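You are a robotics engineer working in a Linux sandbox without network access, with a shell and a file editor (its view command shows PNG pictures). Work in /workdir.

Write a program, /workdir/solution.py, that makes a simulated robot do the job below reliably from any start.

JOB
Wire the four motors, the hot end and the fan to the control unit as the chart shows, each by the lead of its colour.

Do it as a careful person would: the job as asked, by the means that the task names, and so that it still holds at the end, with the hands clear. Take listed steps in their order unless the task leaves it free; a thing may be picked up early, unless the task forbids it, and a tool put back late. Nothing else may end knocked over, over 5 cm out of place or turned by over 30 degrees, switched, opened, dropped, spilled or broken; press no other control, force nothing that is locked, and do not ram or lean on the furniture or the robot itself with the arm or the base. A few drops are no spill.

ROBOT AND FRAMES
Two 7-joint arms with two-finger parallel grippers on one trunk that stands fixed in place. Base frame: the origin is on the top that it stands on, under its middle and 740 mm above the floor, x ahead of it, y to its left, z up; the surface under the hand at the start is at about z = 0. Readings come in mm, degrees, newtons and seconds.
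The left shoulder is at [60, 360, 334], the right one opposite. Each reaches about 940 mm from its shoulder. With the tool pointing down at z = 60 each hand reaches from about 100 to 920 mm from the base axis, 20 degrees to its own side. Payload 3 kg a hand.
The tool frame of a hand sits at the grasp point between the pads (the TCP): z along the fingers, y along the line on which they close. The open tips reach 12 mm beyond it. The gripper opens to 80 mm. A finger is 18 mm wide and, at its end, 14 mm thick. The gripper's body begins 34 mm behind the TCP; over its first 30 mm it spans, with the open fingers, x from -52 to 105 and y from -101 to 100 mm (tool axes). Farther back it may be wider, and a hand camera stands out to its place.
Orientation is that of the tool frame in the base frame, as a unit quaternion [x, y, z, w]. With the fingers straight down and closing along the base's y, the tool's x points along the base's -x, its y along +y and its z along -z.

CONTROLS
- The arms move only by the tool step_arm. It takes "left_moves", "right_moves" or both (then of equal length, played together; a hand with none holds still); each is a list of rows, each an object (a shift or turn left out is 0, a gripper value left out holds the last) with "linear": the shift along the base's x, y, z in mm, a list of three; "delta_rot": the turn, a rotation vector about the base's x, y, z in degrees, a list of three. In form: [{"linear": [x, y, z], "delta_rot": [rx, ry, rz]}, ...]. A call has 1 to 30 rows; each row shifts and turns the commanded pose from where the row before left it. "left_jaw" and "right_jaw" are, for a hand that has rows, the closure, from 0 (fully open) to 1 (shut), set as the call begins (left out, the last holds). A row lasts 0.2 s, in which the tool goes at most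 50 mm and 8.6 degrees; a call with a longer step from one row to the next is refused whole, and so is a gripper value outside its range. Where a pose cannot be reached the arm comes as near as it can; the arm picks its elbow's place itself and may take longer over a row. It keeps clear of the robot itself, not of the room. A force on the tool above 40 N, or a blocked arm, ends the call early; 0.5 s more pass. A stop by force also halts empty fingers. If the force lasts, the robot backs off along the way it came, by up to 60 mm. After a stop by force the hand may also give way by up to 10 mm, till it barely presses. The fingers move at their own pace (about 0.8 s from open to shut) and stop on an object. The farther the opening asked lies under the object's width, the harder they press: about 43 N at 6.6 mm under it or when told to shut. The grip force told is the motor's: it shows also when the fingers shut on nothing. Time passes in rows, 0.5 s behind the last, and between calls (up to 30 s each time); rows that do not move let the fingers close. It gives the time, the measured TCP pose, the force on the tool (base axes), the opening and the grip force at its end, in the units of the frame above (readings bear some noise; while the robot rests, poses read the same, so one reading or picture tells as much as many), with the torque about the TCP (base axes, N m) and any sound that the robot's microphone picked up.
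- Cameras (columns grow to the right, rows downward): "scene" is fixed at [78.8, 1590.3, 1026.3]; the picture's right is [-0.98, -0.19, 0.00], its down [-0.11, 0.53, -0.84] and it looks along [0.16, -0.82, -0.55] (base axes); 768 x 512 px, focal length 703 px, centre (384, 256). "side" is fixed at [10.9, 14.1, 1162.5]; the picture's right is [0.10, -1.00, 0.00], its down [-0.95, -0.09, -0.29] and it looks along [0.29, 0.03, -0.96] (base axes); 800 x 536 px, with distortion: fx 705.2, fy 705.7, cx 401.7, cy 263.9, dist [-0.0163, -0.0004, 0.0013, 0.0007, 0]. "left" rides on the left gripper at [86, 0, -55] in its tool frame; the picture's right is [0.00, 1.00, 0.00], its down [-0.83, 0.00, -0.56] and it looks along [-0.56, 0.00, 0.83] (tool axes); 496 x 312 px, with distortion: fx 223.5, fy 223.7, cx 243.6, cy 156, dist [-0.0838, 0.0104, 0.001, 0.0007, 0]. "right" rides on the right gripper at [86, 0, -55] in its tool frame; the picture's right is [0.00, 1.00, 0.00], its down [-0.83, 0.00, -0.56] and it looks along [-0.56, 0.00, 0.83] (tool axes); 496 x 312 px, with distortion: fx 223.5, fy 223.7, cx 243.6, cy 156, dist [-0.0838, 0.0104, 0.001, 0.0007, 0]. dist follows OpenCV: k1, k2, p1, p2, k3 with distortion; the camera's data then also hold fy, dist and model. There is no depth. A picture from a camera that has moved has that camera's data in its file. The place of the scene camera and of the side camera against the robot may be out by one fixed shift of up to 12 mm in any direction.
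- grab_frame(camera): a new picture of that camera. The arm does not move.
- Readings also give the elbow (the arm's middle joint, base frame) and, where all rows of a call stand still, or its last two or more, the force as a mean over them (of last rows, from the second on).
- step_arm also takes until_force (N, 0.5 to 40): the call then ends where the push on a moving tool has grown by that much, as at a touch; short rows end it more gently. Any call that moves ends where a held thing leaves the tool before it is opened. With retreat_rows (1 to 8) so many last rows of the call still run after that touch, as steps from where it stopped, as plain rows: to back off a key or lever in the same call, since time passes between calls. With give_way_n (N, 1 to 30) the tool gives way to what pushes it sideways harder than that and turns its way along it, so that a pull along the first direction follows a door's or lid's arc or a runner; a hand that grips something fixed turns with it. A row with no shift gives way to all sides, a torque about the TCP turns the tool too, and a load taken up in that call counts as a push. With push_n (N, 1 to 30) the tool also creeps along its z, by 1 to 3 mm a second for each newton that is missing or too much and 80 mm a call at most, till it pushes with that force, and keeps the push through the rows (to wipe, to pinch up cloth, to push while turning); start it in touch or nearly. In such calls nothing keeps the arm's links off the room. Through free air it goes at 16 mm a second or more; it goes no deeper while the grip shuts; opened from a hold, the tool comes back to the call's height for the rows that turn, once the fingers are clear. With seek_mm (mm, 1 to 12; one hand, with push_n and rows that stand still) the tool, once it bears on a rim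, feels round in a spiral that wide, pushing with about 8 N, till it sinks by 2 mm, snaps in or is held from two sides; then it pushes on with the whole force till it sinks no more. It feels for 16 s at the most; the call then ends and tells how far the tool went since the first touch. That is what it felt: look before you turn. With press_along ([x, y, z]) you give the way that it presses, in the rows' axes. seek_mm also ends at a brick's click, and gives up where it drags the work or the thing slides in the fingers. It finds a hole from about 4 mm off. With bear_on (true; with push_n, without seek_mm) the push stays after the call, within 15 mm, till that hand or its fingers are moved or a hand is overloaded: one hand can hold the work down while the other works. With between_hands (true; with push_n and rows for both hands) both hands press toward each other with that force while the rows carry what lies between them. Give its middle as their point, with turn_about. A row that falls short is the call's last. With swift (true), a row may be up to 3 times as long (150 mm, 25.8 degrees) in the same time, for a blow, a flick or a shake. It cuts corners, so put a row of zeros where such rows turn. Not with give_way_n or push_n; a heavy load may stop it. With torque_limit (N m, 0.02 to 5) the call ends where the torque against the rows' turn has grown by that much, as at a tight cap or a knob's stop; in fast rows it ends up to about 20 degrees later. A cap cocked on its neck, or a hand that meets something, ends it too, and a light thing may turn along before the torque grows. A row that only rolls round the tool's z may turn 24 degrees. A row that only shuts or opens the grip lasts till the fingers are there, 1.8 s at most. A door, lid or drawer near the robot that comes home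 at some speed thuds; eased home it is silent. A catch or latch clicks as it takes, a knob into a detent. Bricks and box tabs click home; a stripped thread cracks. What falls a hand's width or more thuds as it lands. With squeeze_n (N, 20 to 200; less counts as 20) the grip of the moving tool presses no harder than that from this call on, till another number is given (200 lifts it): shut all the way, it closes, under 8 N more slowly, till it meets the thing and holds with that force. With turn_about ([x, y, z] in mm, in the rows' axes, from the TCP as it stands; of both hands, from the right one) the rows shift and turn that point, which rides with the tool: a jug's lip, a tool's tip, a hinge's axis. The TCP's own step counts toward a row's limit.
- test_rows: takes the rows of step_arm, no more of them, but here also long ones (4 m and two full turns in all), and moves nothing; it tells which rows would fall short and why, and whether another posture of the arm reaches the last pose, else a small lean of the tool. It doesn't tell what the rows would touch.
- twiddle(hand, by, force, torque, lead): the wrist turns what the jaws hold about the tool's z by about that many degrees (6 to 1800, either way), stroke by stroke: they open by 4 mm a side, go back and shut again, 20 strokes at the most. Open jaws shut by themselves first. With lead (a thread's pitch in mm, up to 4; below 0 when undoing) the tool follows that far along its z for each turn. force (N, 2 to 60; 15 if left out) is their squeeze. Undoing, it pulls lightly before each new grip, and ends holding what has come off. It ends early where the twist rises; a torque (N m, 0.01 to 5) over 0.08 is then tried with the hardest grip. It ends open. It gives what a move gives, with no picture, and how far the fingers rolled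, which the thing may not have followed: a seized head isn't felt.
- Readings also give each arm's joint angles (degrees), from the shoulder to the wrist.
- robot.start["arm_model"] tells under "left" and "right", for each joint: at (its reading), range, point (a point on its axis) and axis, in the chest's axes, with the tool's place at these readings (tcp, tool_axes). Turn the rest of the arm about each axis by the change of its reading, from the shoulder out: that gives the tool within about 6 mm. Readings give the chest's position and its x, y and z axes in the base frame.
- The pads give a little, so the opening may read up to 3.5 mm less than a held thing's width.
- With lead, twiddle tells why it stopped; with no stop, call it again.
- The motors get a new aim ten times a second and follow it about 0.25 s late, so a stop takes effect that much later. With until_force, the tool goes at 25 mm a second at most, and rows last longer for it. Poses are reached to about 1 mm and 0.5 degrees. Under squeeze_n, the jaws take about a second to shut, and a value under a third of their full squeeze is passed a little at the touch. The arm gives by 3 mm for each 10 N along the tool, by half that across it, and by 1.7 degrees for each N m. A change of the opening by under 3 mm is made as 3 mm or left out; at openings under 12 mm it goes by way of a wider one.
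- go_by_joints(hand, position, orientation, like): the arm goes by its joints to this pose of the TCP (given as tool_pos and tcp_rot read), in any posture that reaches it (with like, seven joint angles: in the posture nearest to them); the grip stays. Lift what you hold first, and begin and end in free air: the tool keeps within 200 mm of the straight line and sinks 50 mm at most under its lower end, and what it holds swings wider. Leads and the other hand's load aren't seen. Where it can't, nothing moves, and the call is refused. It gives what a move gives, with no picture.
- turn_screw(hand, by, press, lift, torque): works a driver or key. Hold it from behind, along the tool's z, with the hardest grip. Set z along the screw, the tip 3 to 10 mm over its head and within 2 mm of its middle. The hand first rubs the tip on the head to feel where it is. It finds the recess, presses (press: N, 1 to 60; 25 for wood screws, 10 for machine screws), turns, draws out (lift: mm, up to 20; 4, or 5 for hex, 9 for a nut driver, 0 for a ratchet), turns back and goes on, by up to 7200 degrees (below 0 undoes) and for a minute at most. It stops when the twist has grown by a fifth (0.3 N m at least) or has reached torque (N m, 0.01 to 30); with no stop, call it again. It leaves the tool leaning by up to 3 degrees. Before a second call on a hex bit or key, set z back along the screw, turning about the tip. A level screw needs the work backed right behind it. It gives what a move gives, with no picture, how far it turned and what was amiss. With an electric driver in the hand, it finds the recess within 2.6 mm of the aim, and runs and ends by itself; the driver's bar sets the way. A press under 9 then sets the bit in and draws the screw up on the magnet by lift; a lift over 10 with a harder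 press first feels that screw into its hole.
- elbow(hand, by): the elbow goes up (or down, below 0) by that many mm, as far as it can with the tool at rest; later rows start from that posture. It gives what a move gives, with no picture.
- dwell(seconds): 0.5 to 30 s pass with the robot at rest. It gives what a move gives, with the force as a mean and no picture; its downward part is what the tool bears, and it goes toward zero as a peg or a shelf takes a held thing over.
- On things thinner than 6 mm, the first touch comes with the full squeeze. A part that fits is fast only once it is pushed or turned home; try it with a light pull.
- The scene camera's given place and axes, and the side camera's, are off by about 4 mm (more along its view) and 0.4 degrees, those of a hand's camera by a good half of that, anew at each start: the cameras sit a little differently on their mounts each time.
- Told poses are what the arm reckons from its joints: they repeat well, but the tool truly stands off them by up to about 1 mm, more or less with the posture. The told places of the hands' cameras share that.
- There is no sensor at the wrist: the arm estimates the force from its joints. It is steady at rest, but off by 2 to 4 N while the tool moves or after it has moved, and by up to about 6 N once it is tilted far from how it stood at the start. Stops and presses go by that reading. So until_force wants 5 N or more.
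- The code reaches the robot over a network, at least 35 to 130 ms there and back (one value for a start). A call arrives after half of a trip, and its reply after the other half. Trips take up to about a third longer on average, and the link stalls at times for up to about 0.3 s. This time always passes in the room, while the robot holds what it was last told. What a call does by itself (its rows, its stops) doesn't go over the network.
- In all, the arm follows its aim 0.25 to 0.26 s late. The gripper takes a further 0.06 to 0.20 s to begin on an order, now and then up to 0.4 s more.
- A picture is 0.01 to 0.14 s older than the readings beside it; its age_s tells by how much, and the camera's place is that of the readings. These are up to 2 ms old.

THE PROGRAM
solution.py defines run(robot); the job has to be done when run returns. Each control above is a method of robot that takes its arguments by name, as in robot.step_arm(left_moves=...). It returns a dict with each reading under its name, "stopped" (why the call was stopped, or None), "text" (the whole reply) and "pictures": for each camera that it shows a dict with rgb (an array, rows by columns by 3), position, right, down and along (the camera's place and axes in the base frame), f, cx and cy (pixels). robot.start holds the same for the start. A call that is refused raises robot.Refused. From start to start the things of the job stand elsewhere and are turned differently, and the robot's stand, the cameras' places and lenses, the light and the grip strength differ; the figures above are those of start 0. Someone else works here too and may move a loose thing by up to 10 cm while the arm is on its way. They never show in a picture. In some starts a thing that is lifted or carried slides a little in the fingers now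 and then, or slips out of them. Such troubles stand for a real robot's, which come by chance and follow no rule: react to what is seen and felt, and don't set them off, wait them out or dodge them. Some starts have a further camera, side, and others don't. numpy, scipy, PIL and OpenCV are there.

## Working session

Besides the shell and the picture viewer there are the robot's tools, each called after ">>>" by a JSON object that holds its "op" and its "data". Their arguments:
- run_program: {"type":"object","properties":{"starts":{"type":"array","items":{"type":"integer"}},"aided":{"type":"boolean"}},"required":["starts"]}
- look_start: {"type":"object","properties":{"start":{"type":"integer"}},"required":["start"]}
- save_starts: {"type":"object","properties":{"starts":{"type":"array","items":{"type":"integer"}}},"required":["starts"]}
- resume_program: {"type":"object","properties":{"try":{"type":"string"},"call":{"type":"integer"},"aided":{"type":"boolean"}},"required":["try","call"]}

Start 0 reads:
time_s: 0.0
left_tool_pos: [524.1, 234.1, 289.8]
left_tcp_rot: [0.0, 1.0, 0.0, 0.001]
left_ft_force: [0.0, 0.0, 0.0]
left_wrist_torque: [0.0, 0.0, 0.0]
left_width: 79.9
left_gripper_force: 0.1
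left_joint angles: [10.1, -8.5, 5.0, 135.0, 0.9, 53.5, 14.4]
left_elbow: [92.8, 347.0, 659.1]
right_tool_pos: [629.4, -196.2, 349.5]
right_tcp_rot: [0.0, 1.0, 0.001, 0.001]
right_ft_force: [0.0, 0.0, 0.0]
right_wrist_torque: [0.0, 0.0, 0.0]
right_width: 79.9
right_gripper_force: 0.1
right_joint angles: [11.9, 7.0, 4.4, 107.1, -0.5, 65.9, 16.4]
right_elbow: [175.7, -329.0, 638.2]
chest position: [-0.1, 0.1, 334.2]
chest axes: [[1.0, 0.0, 0.0], [0.0, 1.0, 0.0], [0.0, 0.0, 1.0]]
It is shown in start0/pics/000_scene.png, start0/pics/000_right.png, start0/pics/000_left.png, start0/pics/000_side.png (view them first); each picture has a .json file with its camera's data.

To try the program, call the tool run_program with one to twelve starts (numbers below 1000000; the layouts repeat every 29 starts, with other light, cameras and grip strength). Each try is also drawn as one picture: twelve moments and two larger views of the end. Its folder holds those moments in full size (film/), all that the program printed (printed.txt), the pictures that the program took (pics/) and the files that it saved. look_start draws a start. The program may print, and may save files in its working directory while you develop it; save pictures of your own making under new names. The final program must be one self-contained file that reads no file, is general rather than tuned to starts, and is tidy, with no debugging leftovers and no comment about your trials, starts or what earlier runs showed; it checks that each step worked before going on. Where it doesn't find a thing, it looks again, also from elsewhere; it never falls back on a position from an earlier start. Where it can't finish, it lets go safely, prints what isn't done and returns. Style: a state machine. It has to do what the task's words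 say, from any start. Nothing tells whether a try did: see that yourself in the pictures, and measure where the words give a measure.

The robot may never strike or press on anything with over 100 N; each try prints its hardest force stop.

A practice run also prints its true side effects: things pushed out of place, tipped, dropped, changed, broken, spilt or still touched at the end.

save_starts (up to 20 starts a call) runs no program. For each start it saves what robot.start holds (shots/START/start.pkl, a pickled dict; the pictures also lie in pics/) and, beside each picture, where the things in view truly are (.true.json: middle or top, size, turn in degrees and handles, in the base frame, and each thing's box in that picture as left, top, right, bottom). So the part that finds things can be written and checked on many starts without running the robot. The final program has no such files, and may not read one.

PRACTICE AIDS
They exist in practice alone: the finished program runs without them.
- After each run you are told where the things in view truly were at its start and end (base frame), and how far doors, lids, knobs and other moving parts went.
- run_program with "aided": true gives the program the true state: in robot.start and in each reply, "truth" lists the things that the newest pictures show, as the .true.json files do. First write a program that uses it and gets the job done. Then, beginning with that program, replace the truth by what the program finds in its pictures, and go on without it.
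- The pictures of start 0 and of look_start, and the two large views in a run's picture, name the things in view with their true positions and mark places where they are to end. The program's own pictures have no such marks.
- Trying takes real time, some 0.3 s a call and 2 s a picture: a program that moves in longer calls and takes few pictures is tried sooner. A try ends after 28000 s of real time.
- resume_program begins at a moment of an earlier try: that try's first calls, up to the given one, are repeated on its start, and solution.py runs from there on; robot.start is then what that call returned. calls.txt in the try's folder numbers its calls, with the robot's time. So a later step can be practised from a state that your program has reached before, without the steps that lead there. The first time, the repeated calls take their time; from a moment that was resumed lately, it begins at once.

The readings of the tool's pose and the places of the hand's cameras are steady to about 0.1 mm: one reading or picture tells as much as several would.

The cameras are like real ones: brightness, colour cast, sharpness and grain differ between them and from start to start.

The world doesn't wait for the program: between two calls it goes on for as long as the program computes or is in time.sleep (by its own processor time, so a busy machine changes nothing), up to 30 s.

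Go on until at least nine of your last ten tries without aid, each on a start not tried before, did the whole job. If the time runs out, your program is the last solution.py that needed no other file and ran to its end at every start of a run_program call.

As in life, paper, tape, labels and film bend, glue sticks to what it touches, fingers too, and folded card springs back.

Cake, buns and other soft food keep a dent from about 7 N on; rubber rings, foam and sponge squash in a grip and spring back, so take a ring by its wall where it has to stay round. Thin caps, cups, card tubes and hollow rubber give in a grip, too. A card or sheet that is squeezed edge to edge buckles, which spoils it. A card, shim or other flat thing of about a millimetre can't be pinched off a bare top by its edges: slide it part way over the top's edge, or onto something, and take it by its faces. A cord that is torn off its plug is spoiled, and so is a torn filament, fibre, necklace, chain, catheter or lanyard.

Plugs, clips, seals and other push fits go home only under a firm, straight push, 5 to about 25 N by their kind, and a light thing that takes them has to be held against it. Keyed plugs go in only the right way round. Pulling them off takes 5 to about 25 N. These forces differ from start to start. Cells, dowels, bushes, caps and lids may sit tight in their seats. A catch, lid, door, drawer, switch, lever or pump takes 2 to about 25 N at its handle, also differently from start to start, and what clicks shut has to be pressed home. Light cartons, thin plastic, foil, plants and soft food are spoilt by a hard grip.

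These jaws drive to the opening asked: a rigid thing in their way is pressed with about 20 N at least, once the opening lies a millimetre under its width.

```bash
cd /workdir; ls -laR . | head -50; cat start0/pics/*.json; nproc; python3 -V
```

```text
.:
total 16
drwxr-xr-x  4 agent agent 4096 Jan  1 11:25 .
drwxr-xr-x 22 root  root  4096 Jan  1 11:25 ..
drwxr-xr-x  2 agent agent 4096 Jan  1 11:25 pics
drwxr-xr-x  3 agent agent 4096 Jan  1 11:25 start0

./pics:
total 8
drwxr-xr-x 2 agent agent 4096 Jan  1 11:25 .
drwxr-xr-x 4 agent agent 4096 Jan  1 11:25 ..

./start0:
total 12
drwxr-xr-x 3 agent agent 4096 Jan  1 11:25 .
drwxr-xr-x 4 agent agent 4096 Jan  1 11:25 ..
drwxr-xr-x 2 agent agent 4096 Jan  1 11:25 pics

./start0/pics:
total 1708
drwxr-xr-x 2 agent agent   4096 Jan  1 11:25 .
drwxr-xr-x 3 agent agent   4096 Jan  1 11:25 ..
-rw-r--r-- 1 agent agent    269 Jan  1  1970 000_left.json
-rw-r--r-- 1 agent agent 242338 Jan  1  1970 000_left.png
-rw-r--r-- 1 agent agent    269 Jan  1  1970 000_right.json
-rw-r--r-- 1 agent agent 202657 Jan  1  1970 000_right.png
-rw-r--r-- 1 agent agent    196 Jan  1  1970 000_scene.json
-rw-r--r-- 1 agent agent 602814 Jan  1  1970 000_scene.png
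-rw-r--r-- 1 agent agent    273 Jan  1  1970 000_side.json
-rw-r--r-- 1 agent agent 663759 Jan  1  1970 000_side.png
{"position": [438.5, 233.5, 344.1], "right": [0.0002, 1.0, -0.0001], "down": [0.826, -0.0002, 0.5637], "along": [0.5637, -0.0002, -0.826], "f": 223.5, "cx": 243.6, "cy": 156.0, "fy": 223.7, "dist": [-0.0838, 0.0104, 0.001, 0.0007, 0], "model": "radial", "age_s": 0.116}{"position": [544.1, -196.2, 404.0], "right": [-0.0002, 1.0, 0.0009], "down": [0.826, -0.0003, 0.5636], "along": [0.5636, 0.0008, -0.826], "f": 223.5, "cx": 243.6, "cy": 156.0, "fy": 223.7, "dist": [-0.0838, 0.0104, 0.001, 0.0007, 0], "model": "radial", "age_s": 0.109}{"position": [78.8, 1590.3, 1026.3], "right": [-0.9809, -0.1947, 0.0], "down": [-0.1061, 0.5346, -0.8384], "along": [0.1633, -0.8224, -0.545], "f": 703.4, "cx": 384.0, "cy": 256.0, "age_s": 0.121}{"position": [10.9, 14.1, 1162.5], "right": [0.0978, -0.9952, 0.0], "down": [-0.9518, -0.0935, -0.2921], "along": [0.2907, 0.0286, -0.9564], "f": 705.2, "cx": 401.7, "cy": 263.9, "fy": 705.7, "dist": [-0.0163, -0.0004, 0.0013, 0.0007, 0], "model": "radial", "age_s": 0.104}2
Python 3.13.15
```

View /workdir/start0/pics/000_scene.png

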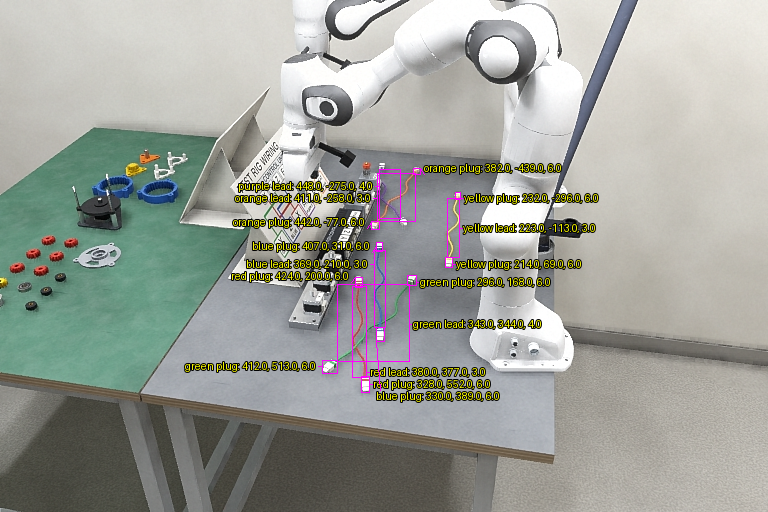

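View /workdir/start0/pics/000_side.png

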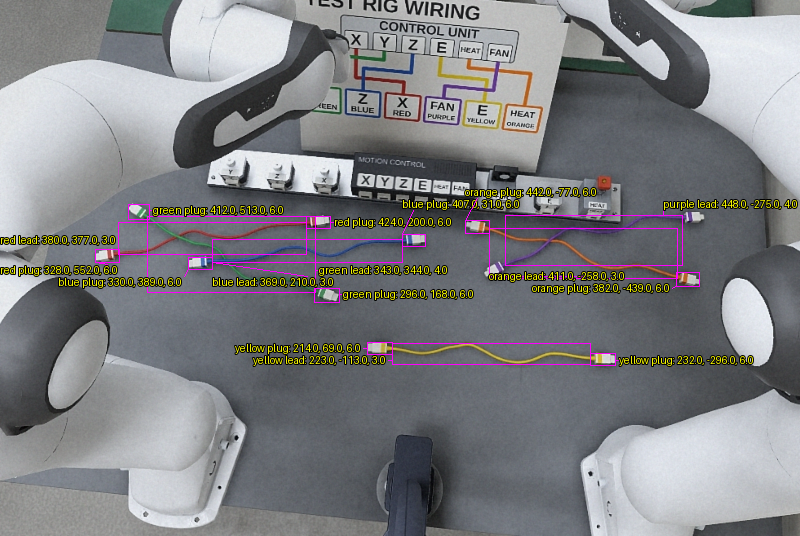

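View /workdir/start0/pics/000_left.png

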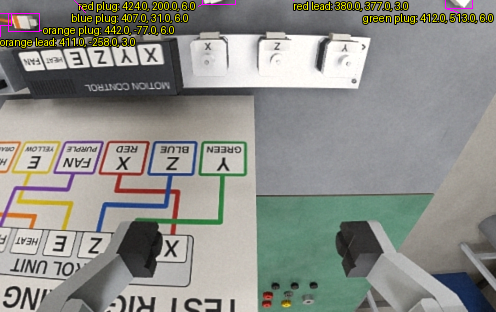

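View /workdir/start0/pics/000_right.png

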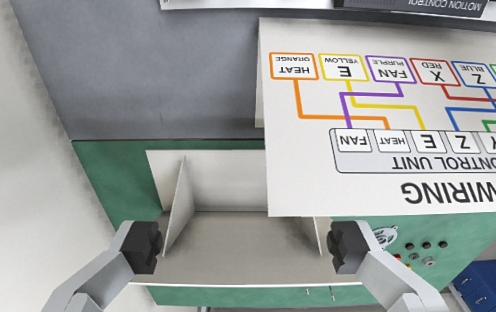

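>>> {"op": "save_starts", "data": {"starts": [0,1,2,3,4,5,6,7,8,9,10,11,12,13,14]}}

```text
shots/0: start.pkl, pics/000_scene.true.json, pics/000_right.true.json, pics/000_left.true.json, pics/000_side.true.json
shots/1: start.pkl, pics/000_scene.true.json, pics/000_right.true.json, pics/000_left.true.json, pics/000_side.true.json
shots/2: start.pkl, pics/000_scene.true.json, pics/000_right.true.json, pics/000_left.true.json, pics/000_side.true.json
shots/3: start.pkl, pics/000_scene.true.json, pics/000_right.true.json, pics/000_left.true.json, pics/000_side.true.json
shots/4: start.pkl, pics/000_scene.true.json, pics/000_right.true.json, pics/000_left.true.json, pics/000_side.true.json
shots/5: start.pkl, pics/000_scene.true.json, pics/000_right.true.json, pics/000_left.true.json, pics/000_side.true.json
shots/6: start.pkl, pics/000_scene.true.json, pics/000_right.true.json, pics/000_left.true.json, pics/000_side.true.json
shots/7: start.pkl, pics/000_scene.true.json, pics/000_right.true.json, pics/000_left.true.json, pics/000_side.true.json
shots/8: start.pkl, pics/000_scene.true.json, pics/000_right.true.json, pics/000_left.true.json, pics/000_side.true.json
shots/9: start.pkl, pics/000_scene.true.json, pics/000_right.true.json, pics/000_left.true.json, pics/000_side.true.json
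shots/10: start.pkl, pics/000_scene.true.json, pics/000_right.true.json, pics/000_left.true.json, pics/000_side.true.json
shots/11: start.pkl, pics/000_scene.true.json, pics/000_right.true.json, pics/000_left.true.json, pics/000_side.true.json
shots/12: start.pkl, pics/000_scene.true.json, pics/000_right.true.json, pics/000_left.true.json, pics/000_side.true.json
shots/13: start.pkl, pics/000_scene.true.json, pics/000_right.true.json, pics/000_left.true.json, pics/000_side.true.json
shots/14: start.pkl, pics/000_scene.true.json, pics/000_right.true.json, pics/000_left.true.json, pics/000_side.true.json
```

>>> {"op": "look_start", "data": {"start": 1}}

```text
time_s: 0.0
left_tool_pos: [545.1, -29.1, 273.4]
left_tcp_rot: [0.0, 1.0, 0.0, 0.0]
left_ft_force: [0.0, 0.0, 0.0]
left_wrist_torque: [0.0, 0.0, 0.0]
left_width: 80.0
left_gripper_force: 0.1
left_joint angles: [34.9, 15.8, 4.2, 106.6, -1.3, 57.7, 39.6]
left_elbow: [192.1, 260.8, 616.1]
right_tool_pos: [347.3, -446.8, 327.9]
right_tcp_rot: [0.001, 1.0, 0.0, 0.0]
right_ft_force: [0.0, 0.0, 0.0]
right_wrist_torque: [0.0, 0.0, 0.0]
right_width: 80.0
right_gripper_force: 0.0
right_joint angles: [-4.1, -47.6, -11.7, 159.8, -9.3, 67.5, -8.4]
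right_elbow: [-119.8, -363.9, 607.1]
chest position: [0.0, -0.0, 334.1]
chest axes: [[1.0, 0.0, 0.0], [0.0, 1.0, 0.0], [0.0, 0.0, 1.0]]
pictures: runs/002_start1/pics/000_scene.png, runs/002_start1/pics/000_right.png, runs/002_start1/pics/000_left.png, runs/002_start1/pics/000_side.png
```

>>> {"op": "save_starts", "data": {"starts": [15,16,17,18,19,20,21,22,23,24,25,26,27,28]}}

```text
shots/15: start.pkl, pics/000_scene.true.json, pics/000_right.true.json, pics/000_left.true.json, pics/000_side.true.json
shots/16: start.pkl, pics/000_scene.true.json, pics/000_right.true.json, pics/000_left.true.json, pics/000_side.true.json
shots/17: start.pkl, pics/000_scene.true.json, pics/000_right.true.json, pics/000_left.true.json, pics/000_side.true.json
shots/18: start.pkl, pics/000_scene.true.json, pics/000_right.true.json, pics/000_left.true.json, pics/000_side.true.json
shots/19: start.pkl, pics/000_scene.true.json, pics/000_right.true.json, pics/000_left.true.json, pics/000_side.true.json
shots/20: start.pkl, pics/000_scene.true.json, pics/000_right.true.json, pics/000_left.true.json, pics/000_side.true.json
shots/21: start.pkl, pics/000_scene.true.json, pics/000_right.true.json, pics/000_left.true.json, pics/000_side.true.json
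shots/22: start.pkl, pics/000_scene.true.json, pics/000_right.true.json, pics/000_left.true.json, pics/000_side.true.json
shots/23: start.pkl, pics/000_scene.true.json, pics/000_right.true.json, pics/000_left.true.json, pics/000_side.true.json
shots/24: start.pkl, pics/000_scene.true.json, pics/000_right.true.json, pics/000_left.true.json, pics/000_side.true.json
shots/25: start.pkl, pics/000_scene.true.json, pics/000_right.true.json, pics/000_left.true.json, pics/000_side.true.json
shots/26: start.pkl, pics/000_scene.true.json, pics/000_right.true.json, pics/000_left.true.json, pics/000_side.true.json
shots/27: start.pkl, pics/000_scene.true.json, pics/000_right.true.json, pics/000_left.true.json, pics/000_side.true.json
shots/28: start.pkl, pics/000_scene.true.json, pics/000_right.true.json, pics/000_left.true.json, pics/000_side.true.json
```

```bash
cd /workdir; ls -R shots/0 shots/1 runs; cat shots/0/pics/000_side.true.json; python3 -c "
import pickle
d=pickle.load(open('shots/0/start.pkl','rb'))
for k,v in d.items():
    if k=='pictures':
        for c,p in v.items(): print(c,{a:(b if a!='rgb' else b.shape) for a,b in p.items()})
    else: print(repr(k),v)
"
```

```text
runs:
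002_start1

runs/002_start1:
pics

runs/002_start1/pics:
000_left.json
000_left.png
000_right.json
000_right.png
000_scene.json
000_scene.png
000_side.json
000_side.png

shots/0:
pics
start.pkl

shots/0/pics:
000_left.json
000_left.png
000_left.true.json
000_right.json
000_right.png
000_right.true.json
000_scene.json
000_scene.png
000_scene.true.json
000_side.json
000_side.png
000_side.true.json

shots/1:
pics
start.pkl

shots/1/pics:
000_left.json
000_left.png
000_left.true.json
000_right.json
000_right.png
000_right.true.json
000_scene.json
000_scene.png
000_scene.true.json
000_side.json
000_side.png
000_side.true.json
{"time_s": 0.0, "things": [{"name": "red lead", "centre": [380.0, 377.0, 3.0], "corners": [[333.0, 534.0, 6.0], [333.0, 534.0, 6.0], [419.0, 217.0, 6.0], [419.0, 217.0, 6.0]], "top_z": 6.0, "box": [118, 222, 306, 254]}, {"name": "red plug", "centre": [424.0, 200.0, 6.0], "size": [16.0, 11.0, 40.0], "yaw": -166.0, "tilt": 90, "foot_top_z": [0.0, 11.0], "box": [306, 216, 330, 228]}, {"name": "red plug", "centre": [328.0, 552.0, 6.0], "size": [16.0, 11.0, 40.0], "yaw": 17.0, "tilt": 90, "foot_top_z": [0.0, 11.0], "box": [95, 249, 119, 262]}, {"name": "green lead", "centre": [343.0, 344.0, 4.0], "corners": [[404.0, 497.0, 7.0], [300.0, 186.0, 6.0], [300.0, 186.0, 6.0], [404.0, 497.0, 7.0]], "top_z": 7.0, "box": [147, 216, 315, 292]}, {"name": "green plug", "centre": [296.0, 168.0, 6.0], "size": [16.0, 11.0, 40.0], "yaw": 167.0, "tilt": 90, "foot_top_z": [0.0, 11.0], "box": [314, 288, 339, 302]}, {"name": "green plug", "centre": [412.0, 513.0, 6.0], "size": [16.0, 11.0, 40.0], "yaw": -26.0, "tilt": 88, "foot_top_z": [0.0, 12.0], "box": [128, 204, 149, 219]}, {"name": "blue lead", "centre": [369.0, 210.0, 3.0], "corners": [[334.0, 372.0, 7.0], [334.0, 372.0, 7.0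], [403.0, 49.0, 6.0], [403.0, 49.0, 6.0]], "top_z": 7.0, "box": [212, 239, 402, 262]}, {"name": "blue plug", "centre": [407.0, 31.0, 6.0], "size": [16.0, 11.0, 40.0], "yaw": -168.0, "tilt": 90, "foot_top_z": [0.0, 11.0], "box": [402, 234, 425, 246]}, {"name": "blue plug", "centre": [330.0, 389.0, 6.0], "size": [16.0, 11.0, 40.0], "yaw": 13.0, "tilt": 87, "foot_top_z": [0.0, 13.0], "box": [188, 257, 212, 269]}, {"name": "yellow lead", "centre": [223.0, -113.0, 3.0], "corners": [[215.0, 51.0, 6.0], [215.0, 51.0, 6.0], [231.0, -278.0, 6.0], [231.0, -278.0, 6.0]], "top_z": 6.0, "box": [392, 343, 590, 364]}, {"name": "yellow plug", "centre": [232.0, -296.0, 6.0], "size": [16.0, 11.0, 40.0], "yaw": -177.0, "tilt": 90, "foot_top_z": [0.0, 11.0], "box": [590, 353, 615, 365]}, {"name": "yellow plug", "centre": [214.0, 69.0, 6.0], "size": [16.0, 11.0, 40.0], "yaw": 3.0, "tilt": 90, "foot_top_z": [0.0, 11.0], "box": [367, 342, 392, 354]}, {"name": "orange lead", "centre": [411.0, -258.0, 3.0], "corners": [[439.0, -95.0, 6.0], [385.0, -421.0, 6.0], [385.0, -421.0, 6.0], [439.0, -95.0, 6.0]], "top_z": 6.0, "box": [489, 228, 677, 278]}, {"name": "orange plug", "centre": [382.0, -439.0, 6.0], "size": [16.0, 11.0, 40.0], "yaw": 171.0, "tilt": 90, "foot_top_z": [0.0, 11.0], "box": [676, 272, 699, 286]}, {"name": "orange plug", "centre": [442.0, -77.0, 6.0], "size": [16.0, 11.0, 40.0], "yaw": -7.0, "tilt": 90, "foot_top_z": [0.0, 11.0], "box": [465, 220, 489, 233]}, {"name": "purple lead", "centre": [448.0, -275.0, 4.0], "corners": [[377.0, -127.0, 6.0], [377.0, -127.0, 6.0], [494.0, -432.0, 6.0], [494.0, -432.0, 6.0]], "top_z": 6.0, "box": [505, 215, 682, 265]}]}'stopped' None
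'text' time_s: 0.0
left_tool_pos: [524.1, 234.1, 289.8]
left_tcp_rot: [0.0, 1.0, 0.0, 0.001]
left_ft_force: [0.0, 0.0, 0.0]
left_wrist_torque: [0.0, 0.0, 0.0]
left_width: 79.9
left_gripper_force: 0.1
left_joint angles: [10.1, -8.5, 5.0, 135.0, 0.9, 53.5, 14.4]
left_elbow: [92.8, 347.0, 659.1]
right_tool_pos: [629.4, -196.2, 349.5]
right_tcp_rot: [0.0, 1.0, 0.001, 0.001]
right_ft_force: [0.0, 0.0, 0.0]
right_wrist_torque: [0.0, 0.0, 0.0]
right_width: 79.9
right_gripper_force: 0.1
right_joint angles: [11.9, 7.0, 4.4, 107.1, -0.5, 65.9, 16.4]
right_elbow: [175.7, -329.0, 638.2]
chest position: [-0.1, 0.1, 334.2]
chest axes: [[1.0, 0.0, 0.0], [0.0, 1.0, 0.0], [0.0, 0.0, 1.0]]
'time_s' 0.0
'left_tool_pos' [524.1, 234.1, 289.8]
'left_tcp_rot' [0.0, 1.0, 0.0, 0.001]
'left_ft_force' [0.0, 0.0, 0.0]
'left_wrist_torque' [0.0, 0.0, 0.0]
'left_width' 79.9
'left_gripper_force' 0.1
'left_joint angles' [10.1, -8.5, 5.0, 135.0, 0.9, 53.5, 14.4]
'left_elbow' [92.8, 347.0, 659.1]
'right_tool_pos' [629.4, -196.2, 349.5]
'right_tcp_rot' [0.0, 1.0, 0.001, 0.001]
'right_ft_force' [0.0, 0.0, 0.0]
'right_wrist_torque' [0.0, 0.0, 0.0]
'right_width' 79.9
'right_gripper_force' 0.1
'right_joint angles' [11.9, 7.0, 4.4, 107.1, -0.5, 65.9, 16.4]
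'right_elbow' [175.7, -329.0, 638.2]
'chest position' [-0.1, 0.1, 334.2]
'chest axes' [[1.0, 0.0, 0.0], [0.0, 1.0, 0.0], [0.0, 0.0, 1.0]]
scene {'position': array([  78.8, 1590.3, 1026.3]), 'right': array([-0.9809, -0.1947,  0.    ]), 'down': array([-0.1061,  0.5346, -0.8384]), 'along': array([ 0.1633, -0.8224, -0.545 ]), 'f': 703.4, 'cx': 384.0, 'cy': 256.0, 'age_s': 0.121, 'rgb': (512, 768, 3)}
right {'position': array([ 544.1, -196.2,  404. ]), 'right': array([-2.e-04,  1.e+00,  9.e-04]), 'down': array([ 8.260e-01, -3.000e-04,  5.636e-01]), 'along': array([ 5.636e-01,  8.000e-04, -8.260e-01]), 'f': 223.5, 'cx': 243.6, 'cy': 156.0, 'fy': 223.7, 'dist': array([-0.0838,  0.0104,  0.001 ,  0.0007,  0.    ]), 'model': 'radial', 'age_s': 0.109, 'rgb': (312, 496, 3)}
left {'position': array([438.5, 233.5, 344.1]), 'right': array([ 2.e-04,  1.e+00, -1.e-04]), 'down': array([ 8.260e-01, -2.000e-04,  5.637e-01]), 'along': array([ 5.637e-01, -2.000e-04, -8.260e-01]), 'f': 223.5, 'cx': 243.6, 'cy': 156.0, 'fy': 223.7, 'dist': array([-0.0838,  0.0104,  0.001 ,  0.0007,  0.    ]), 'model': 'radial', 'age_s': 0.116, 'rgb': (312, 496, 3)}
side {'position': array([  10.9,   14.1, 1162.5]), 'right': array([ 0.0978, -0.9952,  0.    ]), 'down': array([-0.9518, -0.0935, -0.2921]), 'along': array([ 0.2907,  0.0286, -0.9564]), 'f': 705.2, 'cx': 401.7, 'cy': 263.9, 'fy': 705.7, 'dist': array([-0.0163, -0.0004,  0.0013,  0.0007,  0.    ]), 'model': 'radial', 'age_s': 0.104, 'rgb': (536, 800, 3)}
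'arm_model' {'left': {'at': [10.06, -8.54, 5.02, 134.99, 0.91, 53.47, 14.45], 'range': [[-164.0, 164.0], [-99.0, 99.0], [-164.0, 164.0], [6.0, 174.0], [-164.0, 164.0], [-33.0, 179.0], [-209.0, 119.0]], 'point': [[60.0, 360.0, 0.0], [60.0, 360.0, 0.0], [13.8, 368.2, 312.5], [92.5, 346.9, 324.7], [438.7, 256.1, 162.8], [438.7, 256.1, 162.8], [524.0, 234.1, 55.9]], 'axis': [[0.0, 0.0, -1.0], [0.1747, 0.9846, 0.0], [0.1463, -0.026, -0.9889], [0.2593, 0.9657, 0.013], [-0.7786, 0.201, 0.5945], [0.2502, 0.9682, 0.0002], [-0.001, 0.0, 1.0]], 'slides': [False, False, False, False, False, False, False], 'tcp': [524.1, 234.1, -44.1], 'tool_axes': [[-1.0, 0.0007, -0.001], [0.0007, 1.0, 0.0], [0.001, 0.0, -1.0]]}, 'right': {'at': [11.86, 6.96, 4.38, 107.13, -0.54, 65.87, 16.44], 'range': [[-164.0, 164.0], [-99.0, 99.0], [-164.0, 164.0], [6.0, 174.0], [-164.0, 164.0], [-33.0, 179.0], [-209.0, 119.0]], 'point': [[60.0, -360.0, 0.0], [60.0, -360.0, 0.0], [97.5, -352.1, 313.7], [176.1, -329.2, 303.7], [544.9, -221.2, 222.5], [544.9, -221.2, 222.5], [629.4, -196.2, 115.6]], 'axis': [[0.0, 0.0, 1.0], [-0.2056, 0.9786, 0.0], [0.1186, 0.0249, 0.9926], [-0.2791, 0.9602, 0.0092], [0.8757, 0.2585, -0.4078], [-0.2828, 0.9592, 0.0006], [0.0009, 0.0009, -1.0]], 'slides': [False, False, False, False, False, False, False], 'tcp': [629.5, -196.1, 15.6], 'tool_axes': [[-1.0, 0.0003, -0.0009], [0.0003, 1.0, 0.0009], [0.0009, 0.0009, -1.0]]}}
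```

```bash
cd /workdir; mkdir -p dev view; cat > dev/sheet.py <<'E'
import sys
from PIL import Image, ImageDraw
def sheet(files,out,cols=2,scale=1.0,crop=None,labels=None):
    ims=[Image.open(f).convert('RGB') if isinstance(f,str) else f for f in files]
    if crop: ims=[i.crop(crop) for i in ims]
    ims=[i.resize((int(i.width*scale),int(i.height*scale)),Image.LANCZOS) for i in ims]
    w=max(i.width for i in ims);h=max(i.height for i in ims)
    rows=(len(ims)+cols-1)//cols
    S=Image.new('RGB',(w*cols,h*rows))
    for k,i in enumerate(ims):
        S.paste(i,((k%cols)*w,(k//cols)*h))
        t=labels[k] if labels else (files[k][-30:] if isinstance(files[k],str) else str(k))
        ImageDraw.Draw(S).text(((k%cols)*w+3,(k//cols)*h+3),t,fill=(255,0,255))
    S.save(out)
E
python3 -c "
import sys; sys.path.insert(0,'dev')
from sheet import sheet
sheet([f'shots/{i}/pics/000_side.png' for i in range(1,7)],'view/a.png',2)
import json,pickle
names=set()
for i in range(29):
    d=pickle.load(open(f'shots/{i}/start.pkl','rb'))
    print(i,list(d['pictures']),d['pictures']['scene']['position'],d['pictures'].get('side',{}).get('position'),d['left_tool_pos'],d['right_tool_pos'],d['chest position'],d['pictures']['left']['f'],d['pictures']['left']['rgb'].shape, d['arm_model']['left']['point'][0])
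    for c in d['pictures']:
        for t in json.load(open(f'shots/{i}/pics/000_{c}.true.json'))['things']: names.add(t['name'])
print(names)
"
```

```text
0 ['scene', 'right', 'left', 'side'] [  78.8 1590.3 1026.3] [  10.9   14.1 1162.5] [524.1, 234.1, 289.8] [629.4, -196.2, 349.5] [-0.1, 0.1, 334.2] 223.5 (312, 496, 3) [60.0, 360.0, 0.0]
1 ['scene', 'right', 'left', 'side'] [ 557.9 1190.2 1181.1] [  45.5  -22.5 1108. ] [545.1, -29.1, 273.4] [347.3, -446.8, 327.9] [0.0, -0.0, 334.1] 223.5 (312, 496, 3) [60.0, 360.0, 0.0]
2 ['scene', 'right', 'left', 'side'] [962.1 325.7 811.7] [ -76.1   43.3 1110.9] [495.6, 202.3, 334.9] [584.3, -347.2, 309.5] [-0.1, 0.1, 333.9] 223.5 (312, 496, 3) [60.0, 360.0, 0.0]
3 ['scene', 'right', 'left', 'side'] [515.5 763.1 650.1] [  59.8  -96.3 1113. ] [626.8, 214.3, 316.7] [568.5, -258.6, 377.4] [-0.1, -0.1, 334.1] 223.5 (312, 496, 3) [60.0, 360.0, 0.0]
4 ['scene', 'right', 'left', 'side'] [ 65.  800.1 712.8] [  46.4   77.2 1123.5] [579.0, 369.0, 269.2] [679.5, -164.4, 337.6] [-0.0, 0.1, 333.9] 223.5 (312, 496, 3) [60.0, 360.0, 0.0]
5 ['scene', 'right', 'left', 'side'] [466.2 726.1 721.3] [  51.   -13.  1136.2] [580.1, 172.8, 352.7] [606.4, -296.2, 342.4] [-0.0, 0.0, 334.0] 223.5 (312, 496, 3) [60.0, 360.0, 0.0]
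6 ['scene', 'right', 'left', 'side'] [1444.8   52.1 1509.4] [ -29.3   13.3 1114.8] [625.7, 304.3, 330.7] [568.1, -117.7, 307.9] [0.1, 0.0, 333.7] 223.5 (312, 496, 3) [60.0, 360.0, 0.0]
7 ['scene', 'right', 'left', 'side'] [ 32.7 708.9 888.6] [ -30.1   36.7 1109.3] [487.5, 357.7, 337.7] [594.8, -179.3, 277.7] [-0.0, -0.0, 334.0] 223.5 (312, 496, 3) [60.0, 360.0, 0.0]
8 ['scene', 'right', 'left', 'side'] [-94.1   8.4 879.1] [ 154.   303.6 1476.1] [420.9, 368.3, 365.2] [558.3, -41.8, 366.2] [-0.0, 0.2, 333.9] 223.5 (312, 496, 3) [60.0, 360.0, 0.0]
9 ['scene', 'right', 'left', 'side'] [254.1 932.3 673. ] [ -17.5  107.1 1060.4] [486.7, 387.1, 361.6] [649.0, -48.4, 321.1] [-0.2, -0.0, 334.1] 223.5 (312, 496, 3) [60.0, 360.0, 0.0]
10 ['scene', 'right', 'left', 'side'] [453.8 864.2 686.7] [-129.5   18.2 1117.3] [538.9, 268.3, 343.5] [526.3, -97.7, 331.3] [0.1, -0.1, 334.1] 223.5 (312, 496, 3) [60.0, 360.0, 0.0]
11 ['scene', 'right', 'left', 'side'] [ 241.  1398.6 1031.6] [ -56.4  -21.7 1066.3] [521.8, 262.7, 374.9] [492.1, -246.3, 295.7] [-0.1, -0.2, 334.1] 223.5 (312, 496, 3) [60.0, 360.0, 0.0]
12 ['scene', 'right', 'left', 'side'] [398.9 864.2 794.6] [  59.4 -110.5 1132.8] [574.4, 346.2, 348.4] [553.9, -80.5, 287.1] [-0.1, -0.1, 334.0] 223.5 (312, 496, 3) [60.0, 360.0, 0.0]
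13 ['scene', 'right', 'left', 'side'] [ 721.4 1024.4  849.1] [ -32.8  130.9 1119.3] [514.2, 157.8, 378.8] [480.0, -293.2, 329.8] [-0.2, -0.1, 334.1] 223.5 (312, 496, 3) [60.0, 360.0, 0.0]
14 ['scene', 'right', 'left', 'side'] [203.8 837.7 725.9] [ 106.9   10.3 1127.1] [498.8, 323.6, 352.3] [657.7, -237.4, 352.9] [0.1, 0.0, 334.0] 223.5 (312, 496, 3) [60.0, 360.0, 0.0]
15 ['scene', 'right', 'left', 'side'] [-92.5 -10.  880.6] [ 140.2  -24.6 1141.1] [545.2, 198.6, 355.1] [549.8, -335.2, 295.9] [-0.0, -0.0, 334.1] 223.5 (312, 496, 3) [60.0, 360.0, 0.0]
16 ['scene', 'right', 'left', 'side'] [213.2 807.8 851. ] [  78.9  -17.5 1189.3] [581.5, 300.6, 370.9] [569.1, -125.4, 282.3] [-0.2, 0.1, 333.9] 223.5 (312, 496, 3) [60.0, 360.0, 0.0]
17 ['scene', 'right', 'left', 'side'] [429.9 658.9 726.3] [  56.7  -70.4 1049.3] [633.4, 104.8, 304.2] [590.7, -303.9, 308.9] [-0.1, -0.0, 333.9] 223.5 (312, 496, 3) [60.0, 360.0, 0.0]
18 ['scene', 'right', 'left', 'side'] [946.1  16.7 928.6] [  76.3   85.1 1166. ] [486.7, 300.1, 338.3] [513.6, -97.9, 317.0] [0.0, -0.1, 334.0] 223.5 (312, 496, 3) [60.0, 360.0, 0.0]
19 ['scene', 'right', 'left', 'side'] [408.5 741.7 715.6] [  69.3   81.1 1115.5] [630.4, 227.6, 330.4] [590.0, -246.7, 302.6] [0.0, 0.0, 334.0] 223.5 (312, 496, 3) [60.0, 360.0, 0.0]
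20 ['scene', 'right', 'left', 'side'] [354.1 768.3 855.6] [-53.8 931.  429.4] [597.3, 257.6, 277.0] [517.6, -155.2, 314.8] [0.2, 0.1, 334.0] 223.5 (312, 496, 3) [60.0, 360.0, 0.0]
21 ['scene', 'right', 'left', 'side'] [ 302.4 1004.4 1044.2] [ -17.3   36.3 1097.9] [607.3, 279.7, 342.5] [673.5, -168.1, 376.3] [0.0, -0.0, 333.8] 223.5 (312, 496, 3) [60.0, 360.0, 0.0]
22 ['scene', 'right', 'left', 'side'] [967.9 363.  852. ] [  -6.    62.6 1126.3] [455.8, 251.2, 303.8] [624.3, -170.4, 373.9] [0.2, -0.1, 334.1] 223.5 (312, 496, 3) [60.0, 360.0, 0.0]
23 ['scene', 'right', 'left', 'side'] [  27.8 1286.6 1220.7] [ -63.3   77.4 1080.2] [504.9, 148.5, 361.3] [579.8, -349.4, 358.0] [0.2, 0.0, 334.0] 223.5 (312, 496, 3) [60.0, 360.0, 0.0]
24 ['scene', 'right', 'left', 'side'] [394.8 693.9 818.3] [  13.5   -8.1 1109.4] [634.5, 183.5, 353.8] [595.0, -361.9, 294.5] [-0.0, -0.0, 333.9] 223.5 (312, 496, 3) [60.0, 360.0, 0.0]
25 ['scene', 'right', 'left', 'side'] [ 10.  851.4 682.7] [   3.4  -11.4 1109.3] [531.5, 408.7, 300.9] [619.0, -143.1, 339.2] [-0.0, 0.1, 334.1] 223.5 (312, 496, 3) [60.0, 360.0, 0.0]
26 ['scene', 'right', 'left', 'side'] [243.8 771.3 805.6] [  94.3   97.2 1169. ] [610.6, 207.8, 367.5] [514.3, -150.4, 369.9] [-0.0, 0.1, 334.0] 223.5 (312, 496, 3) [60.0, 360.0, 0.0]
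27 ['scene', 'right', 'left', 'side'] [ 38.6 733.2 906.5] [  15.5  -54.8 1127.3] [488.7, 318.4, 361.3] [556.8, -58.8, 305.4] [0.1, -0.0, 334.0] 223.5 (312, 496, 3) [60.0, 360.0, 0.0]
28 ['scene', 'right', 'left', 'side'] [1427.6  198.3 1459.6] [  30.9   96.1 1104.8] [592.8, 97.8, 372.6] [538.2, -445.5, 316.4] [-0.1, -0.0, 334.0] 223.5 (312, 496, 3) [60.0, 360.0, 0.0]
{'yellow lead', 'red plug', 'red lead', 'blue lead', 'orange plug', 'green lead', 'blue plug', 'yellow plug', 'orange lead', 'purple lead', 'green plug'}
```

View /workdir/view/a.png

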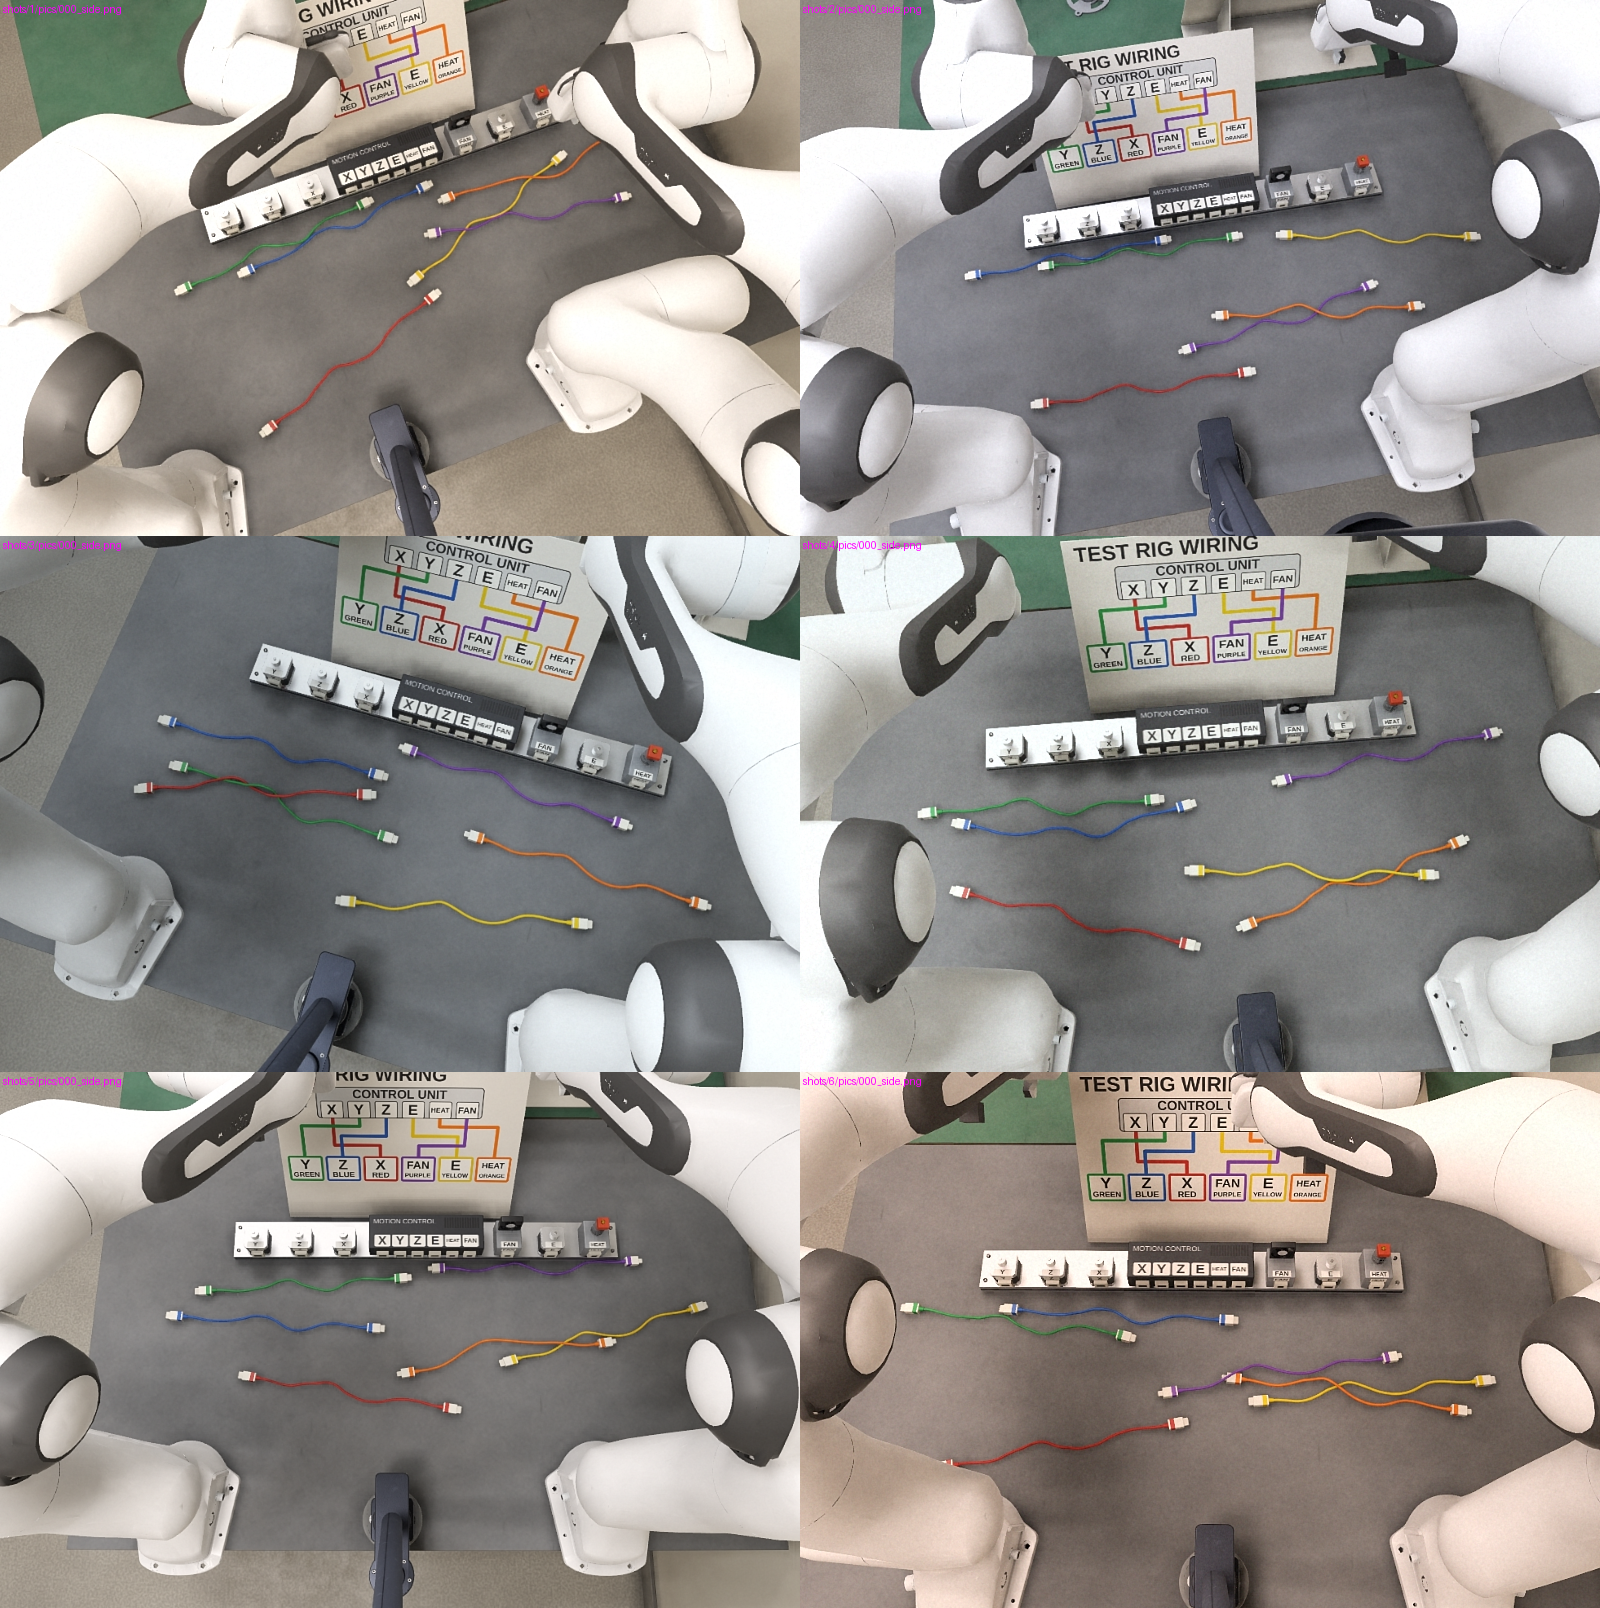

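```bash
cd /workdir; cat > dev/geo.py <<'E'
import numpy as np, cv2, pickle, json
def project(cam,P):
    P=np.asarray(P,float); sh=P.shape[:-1]; P=P.reshape(-1,3)-np.asarray(cam['position'])
    R=np.array([cam['right'],cam['down'],cam['along']])
    Q=P@R.T; z=np.maximum(Q[:,2],1e-3); x=Q[:,0]/z;y=Q[:,1]/z
    d=cam.get('dist')
    if d is not None:
        k1,k2,p1,p2,k3=d; r2=x*x+y*y; g=1+k1*r2+k2*r2*r2+k3*r2**3
        x,y=x*g+2*p1*x*y+p2*(r2+2*x*x),y*g+p1*(r2+2*y*y)+2*p2*x*y
    return np.stack([cam['f']*x+cam['cx'],cam.get('fy',cam['f'])*y+cam['cy']],-1).reshape(sh+(2,))
def ortho(cam,x0,x1,y0,y1,res,z):
    xs=np.arange(x1,x0,-res);ys=np.arange(y1,y0,-res)
    X,Y=np.meshgrid(xs,ys,indexing='ij')
    uv=project(cam,np.stack([X,Y,np.full_like(X,z)],-1)).astype(np.float32)
    return cv2.remap(cam['rgb'],uv[...,0],uv[...,1],cv2.INTER_CUBIC)
def load(i): return pickle.load(open(f'/workdir/shots/{i}/start.pkl','rb'))
E
python3 -c "
import sys; sys.path.insert(0,'dev')
from sheet import sheet; from geo import *
from PIL import Image
ims=[Image.fromarray(ortho(load(i)['pictures']['side'],100,900,-650,650,2.5,5)) for i in range(29)]
sheet(ims[:15],'view/a.png',3,labels=[str(i) for i in range(15)])
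sheet(ims[15:],'view/b.png',3,labels=[str(i) for i in range(15,29)])
sheet(['shots/6/pics/000_side.png'],'view/c.png',1,3.5,(160,140,620,280))
"
```

```text
(no output)
```

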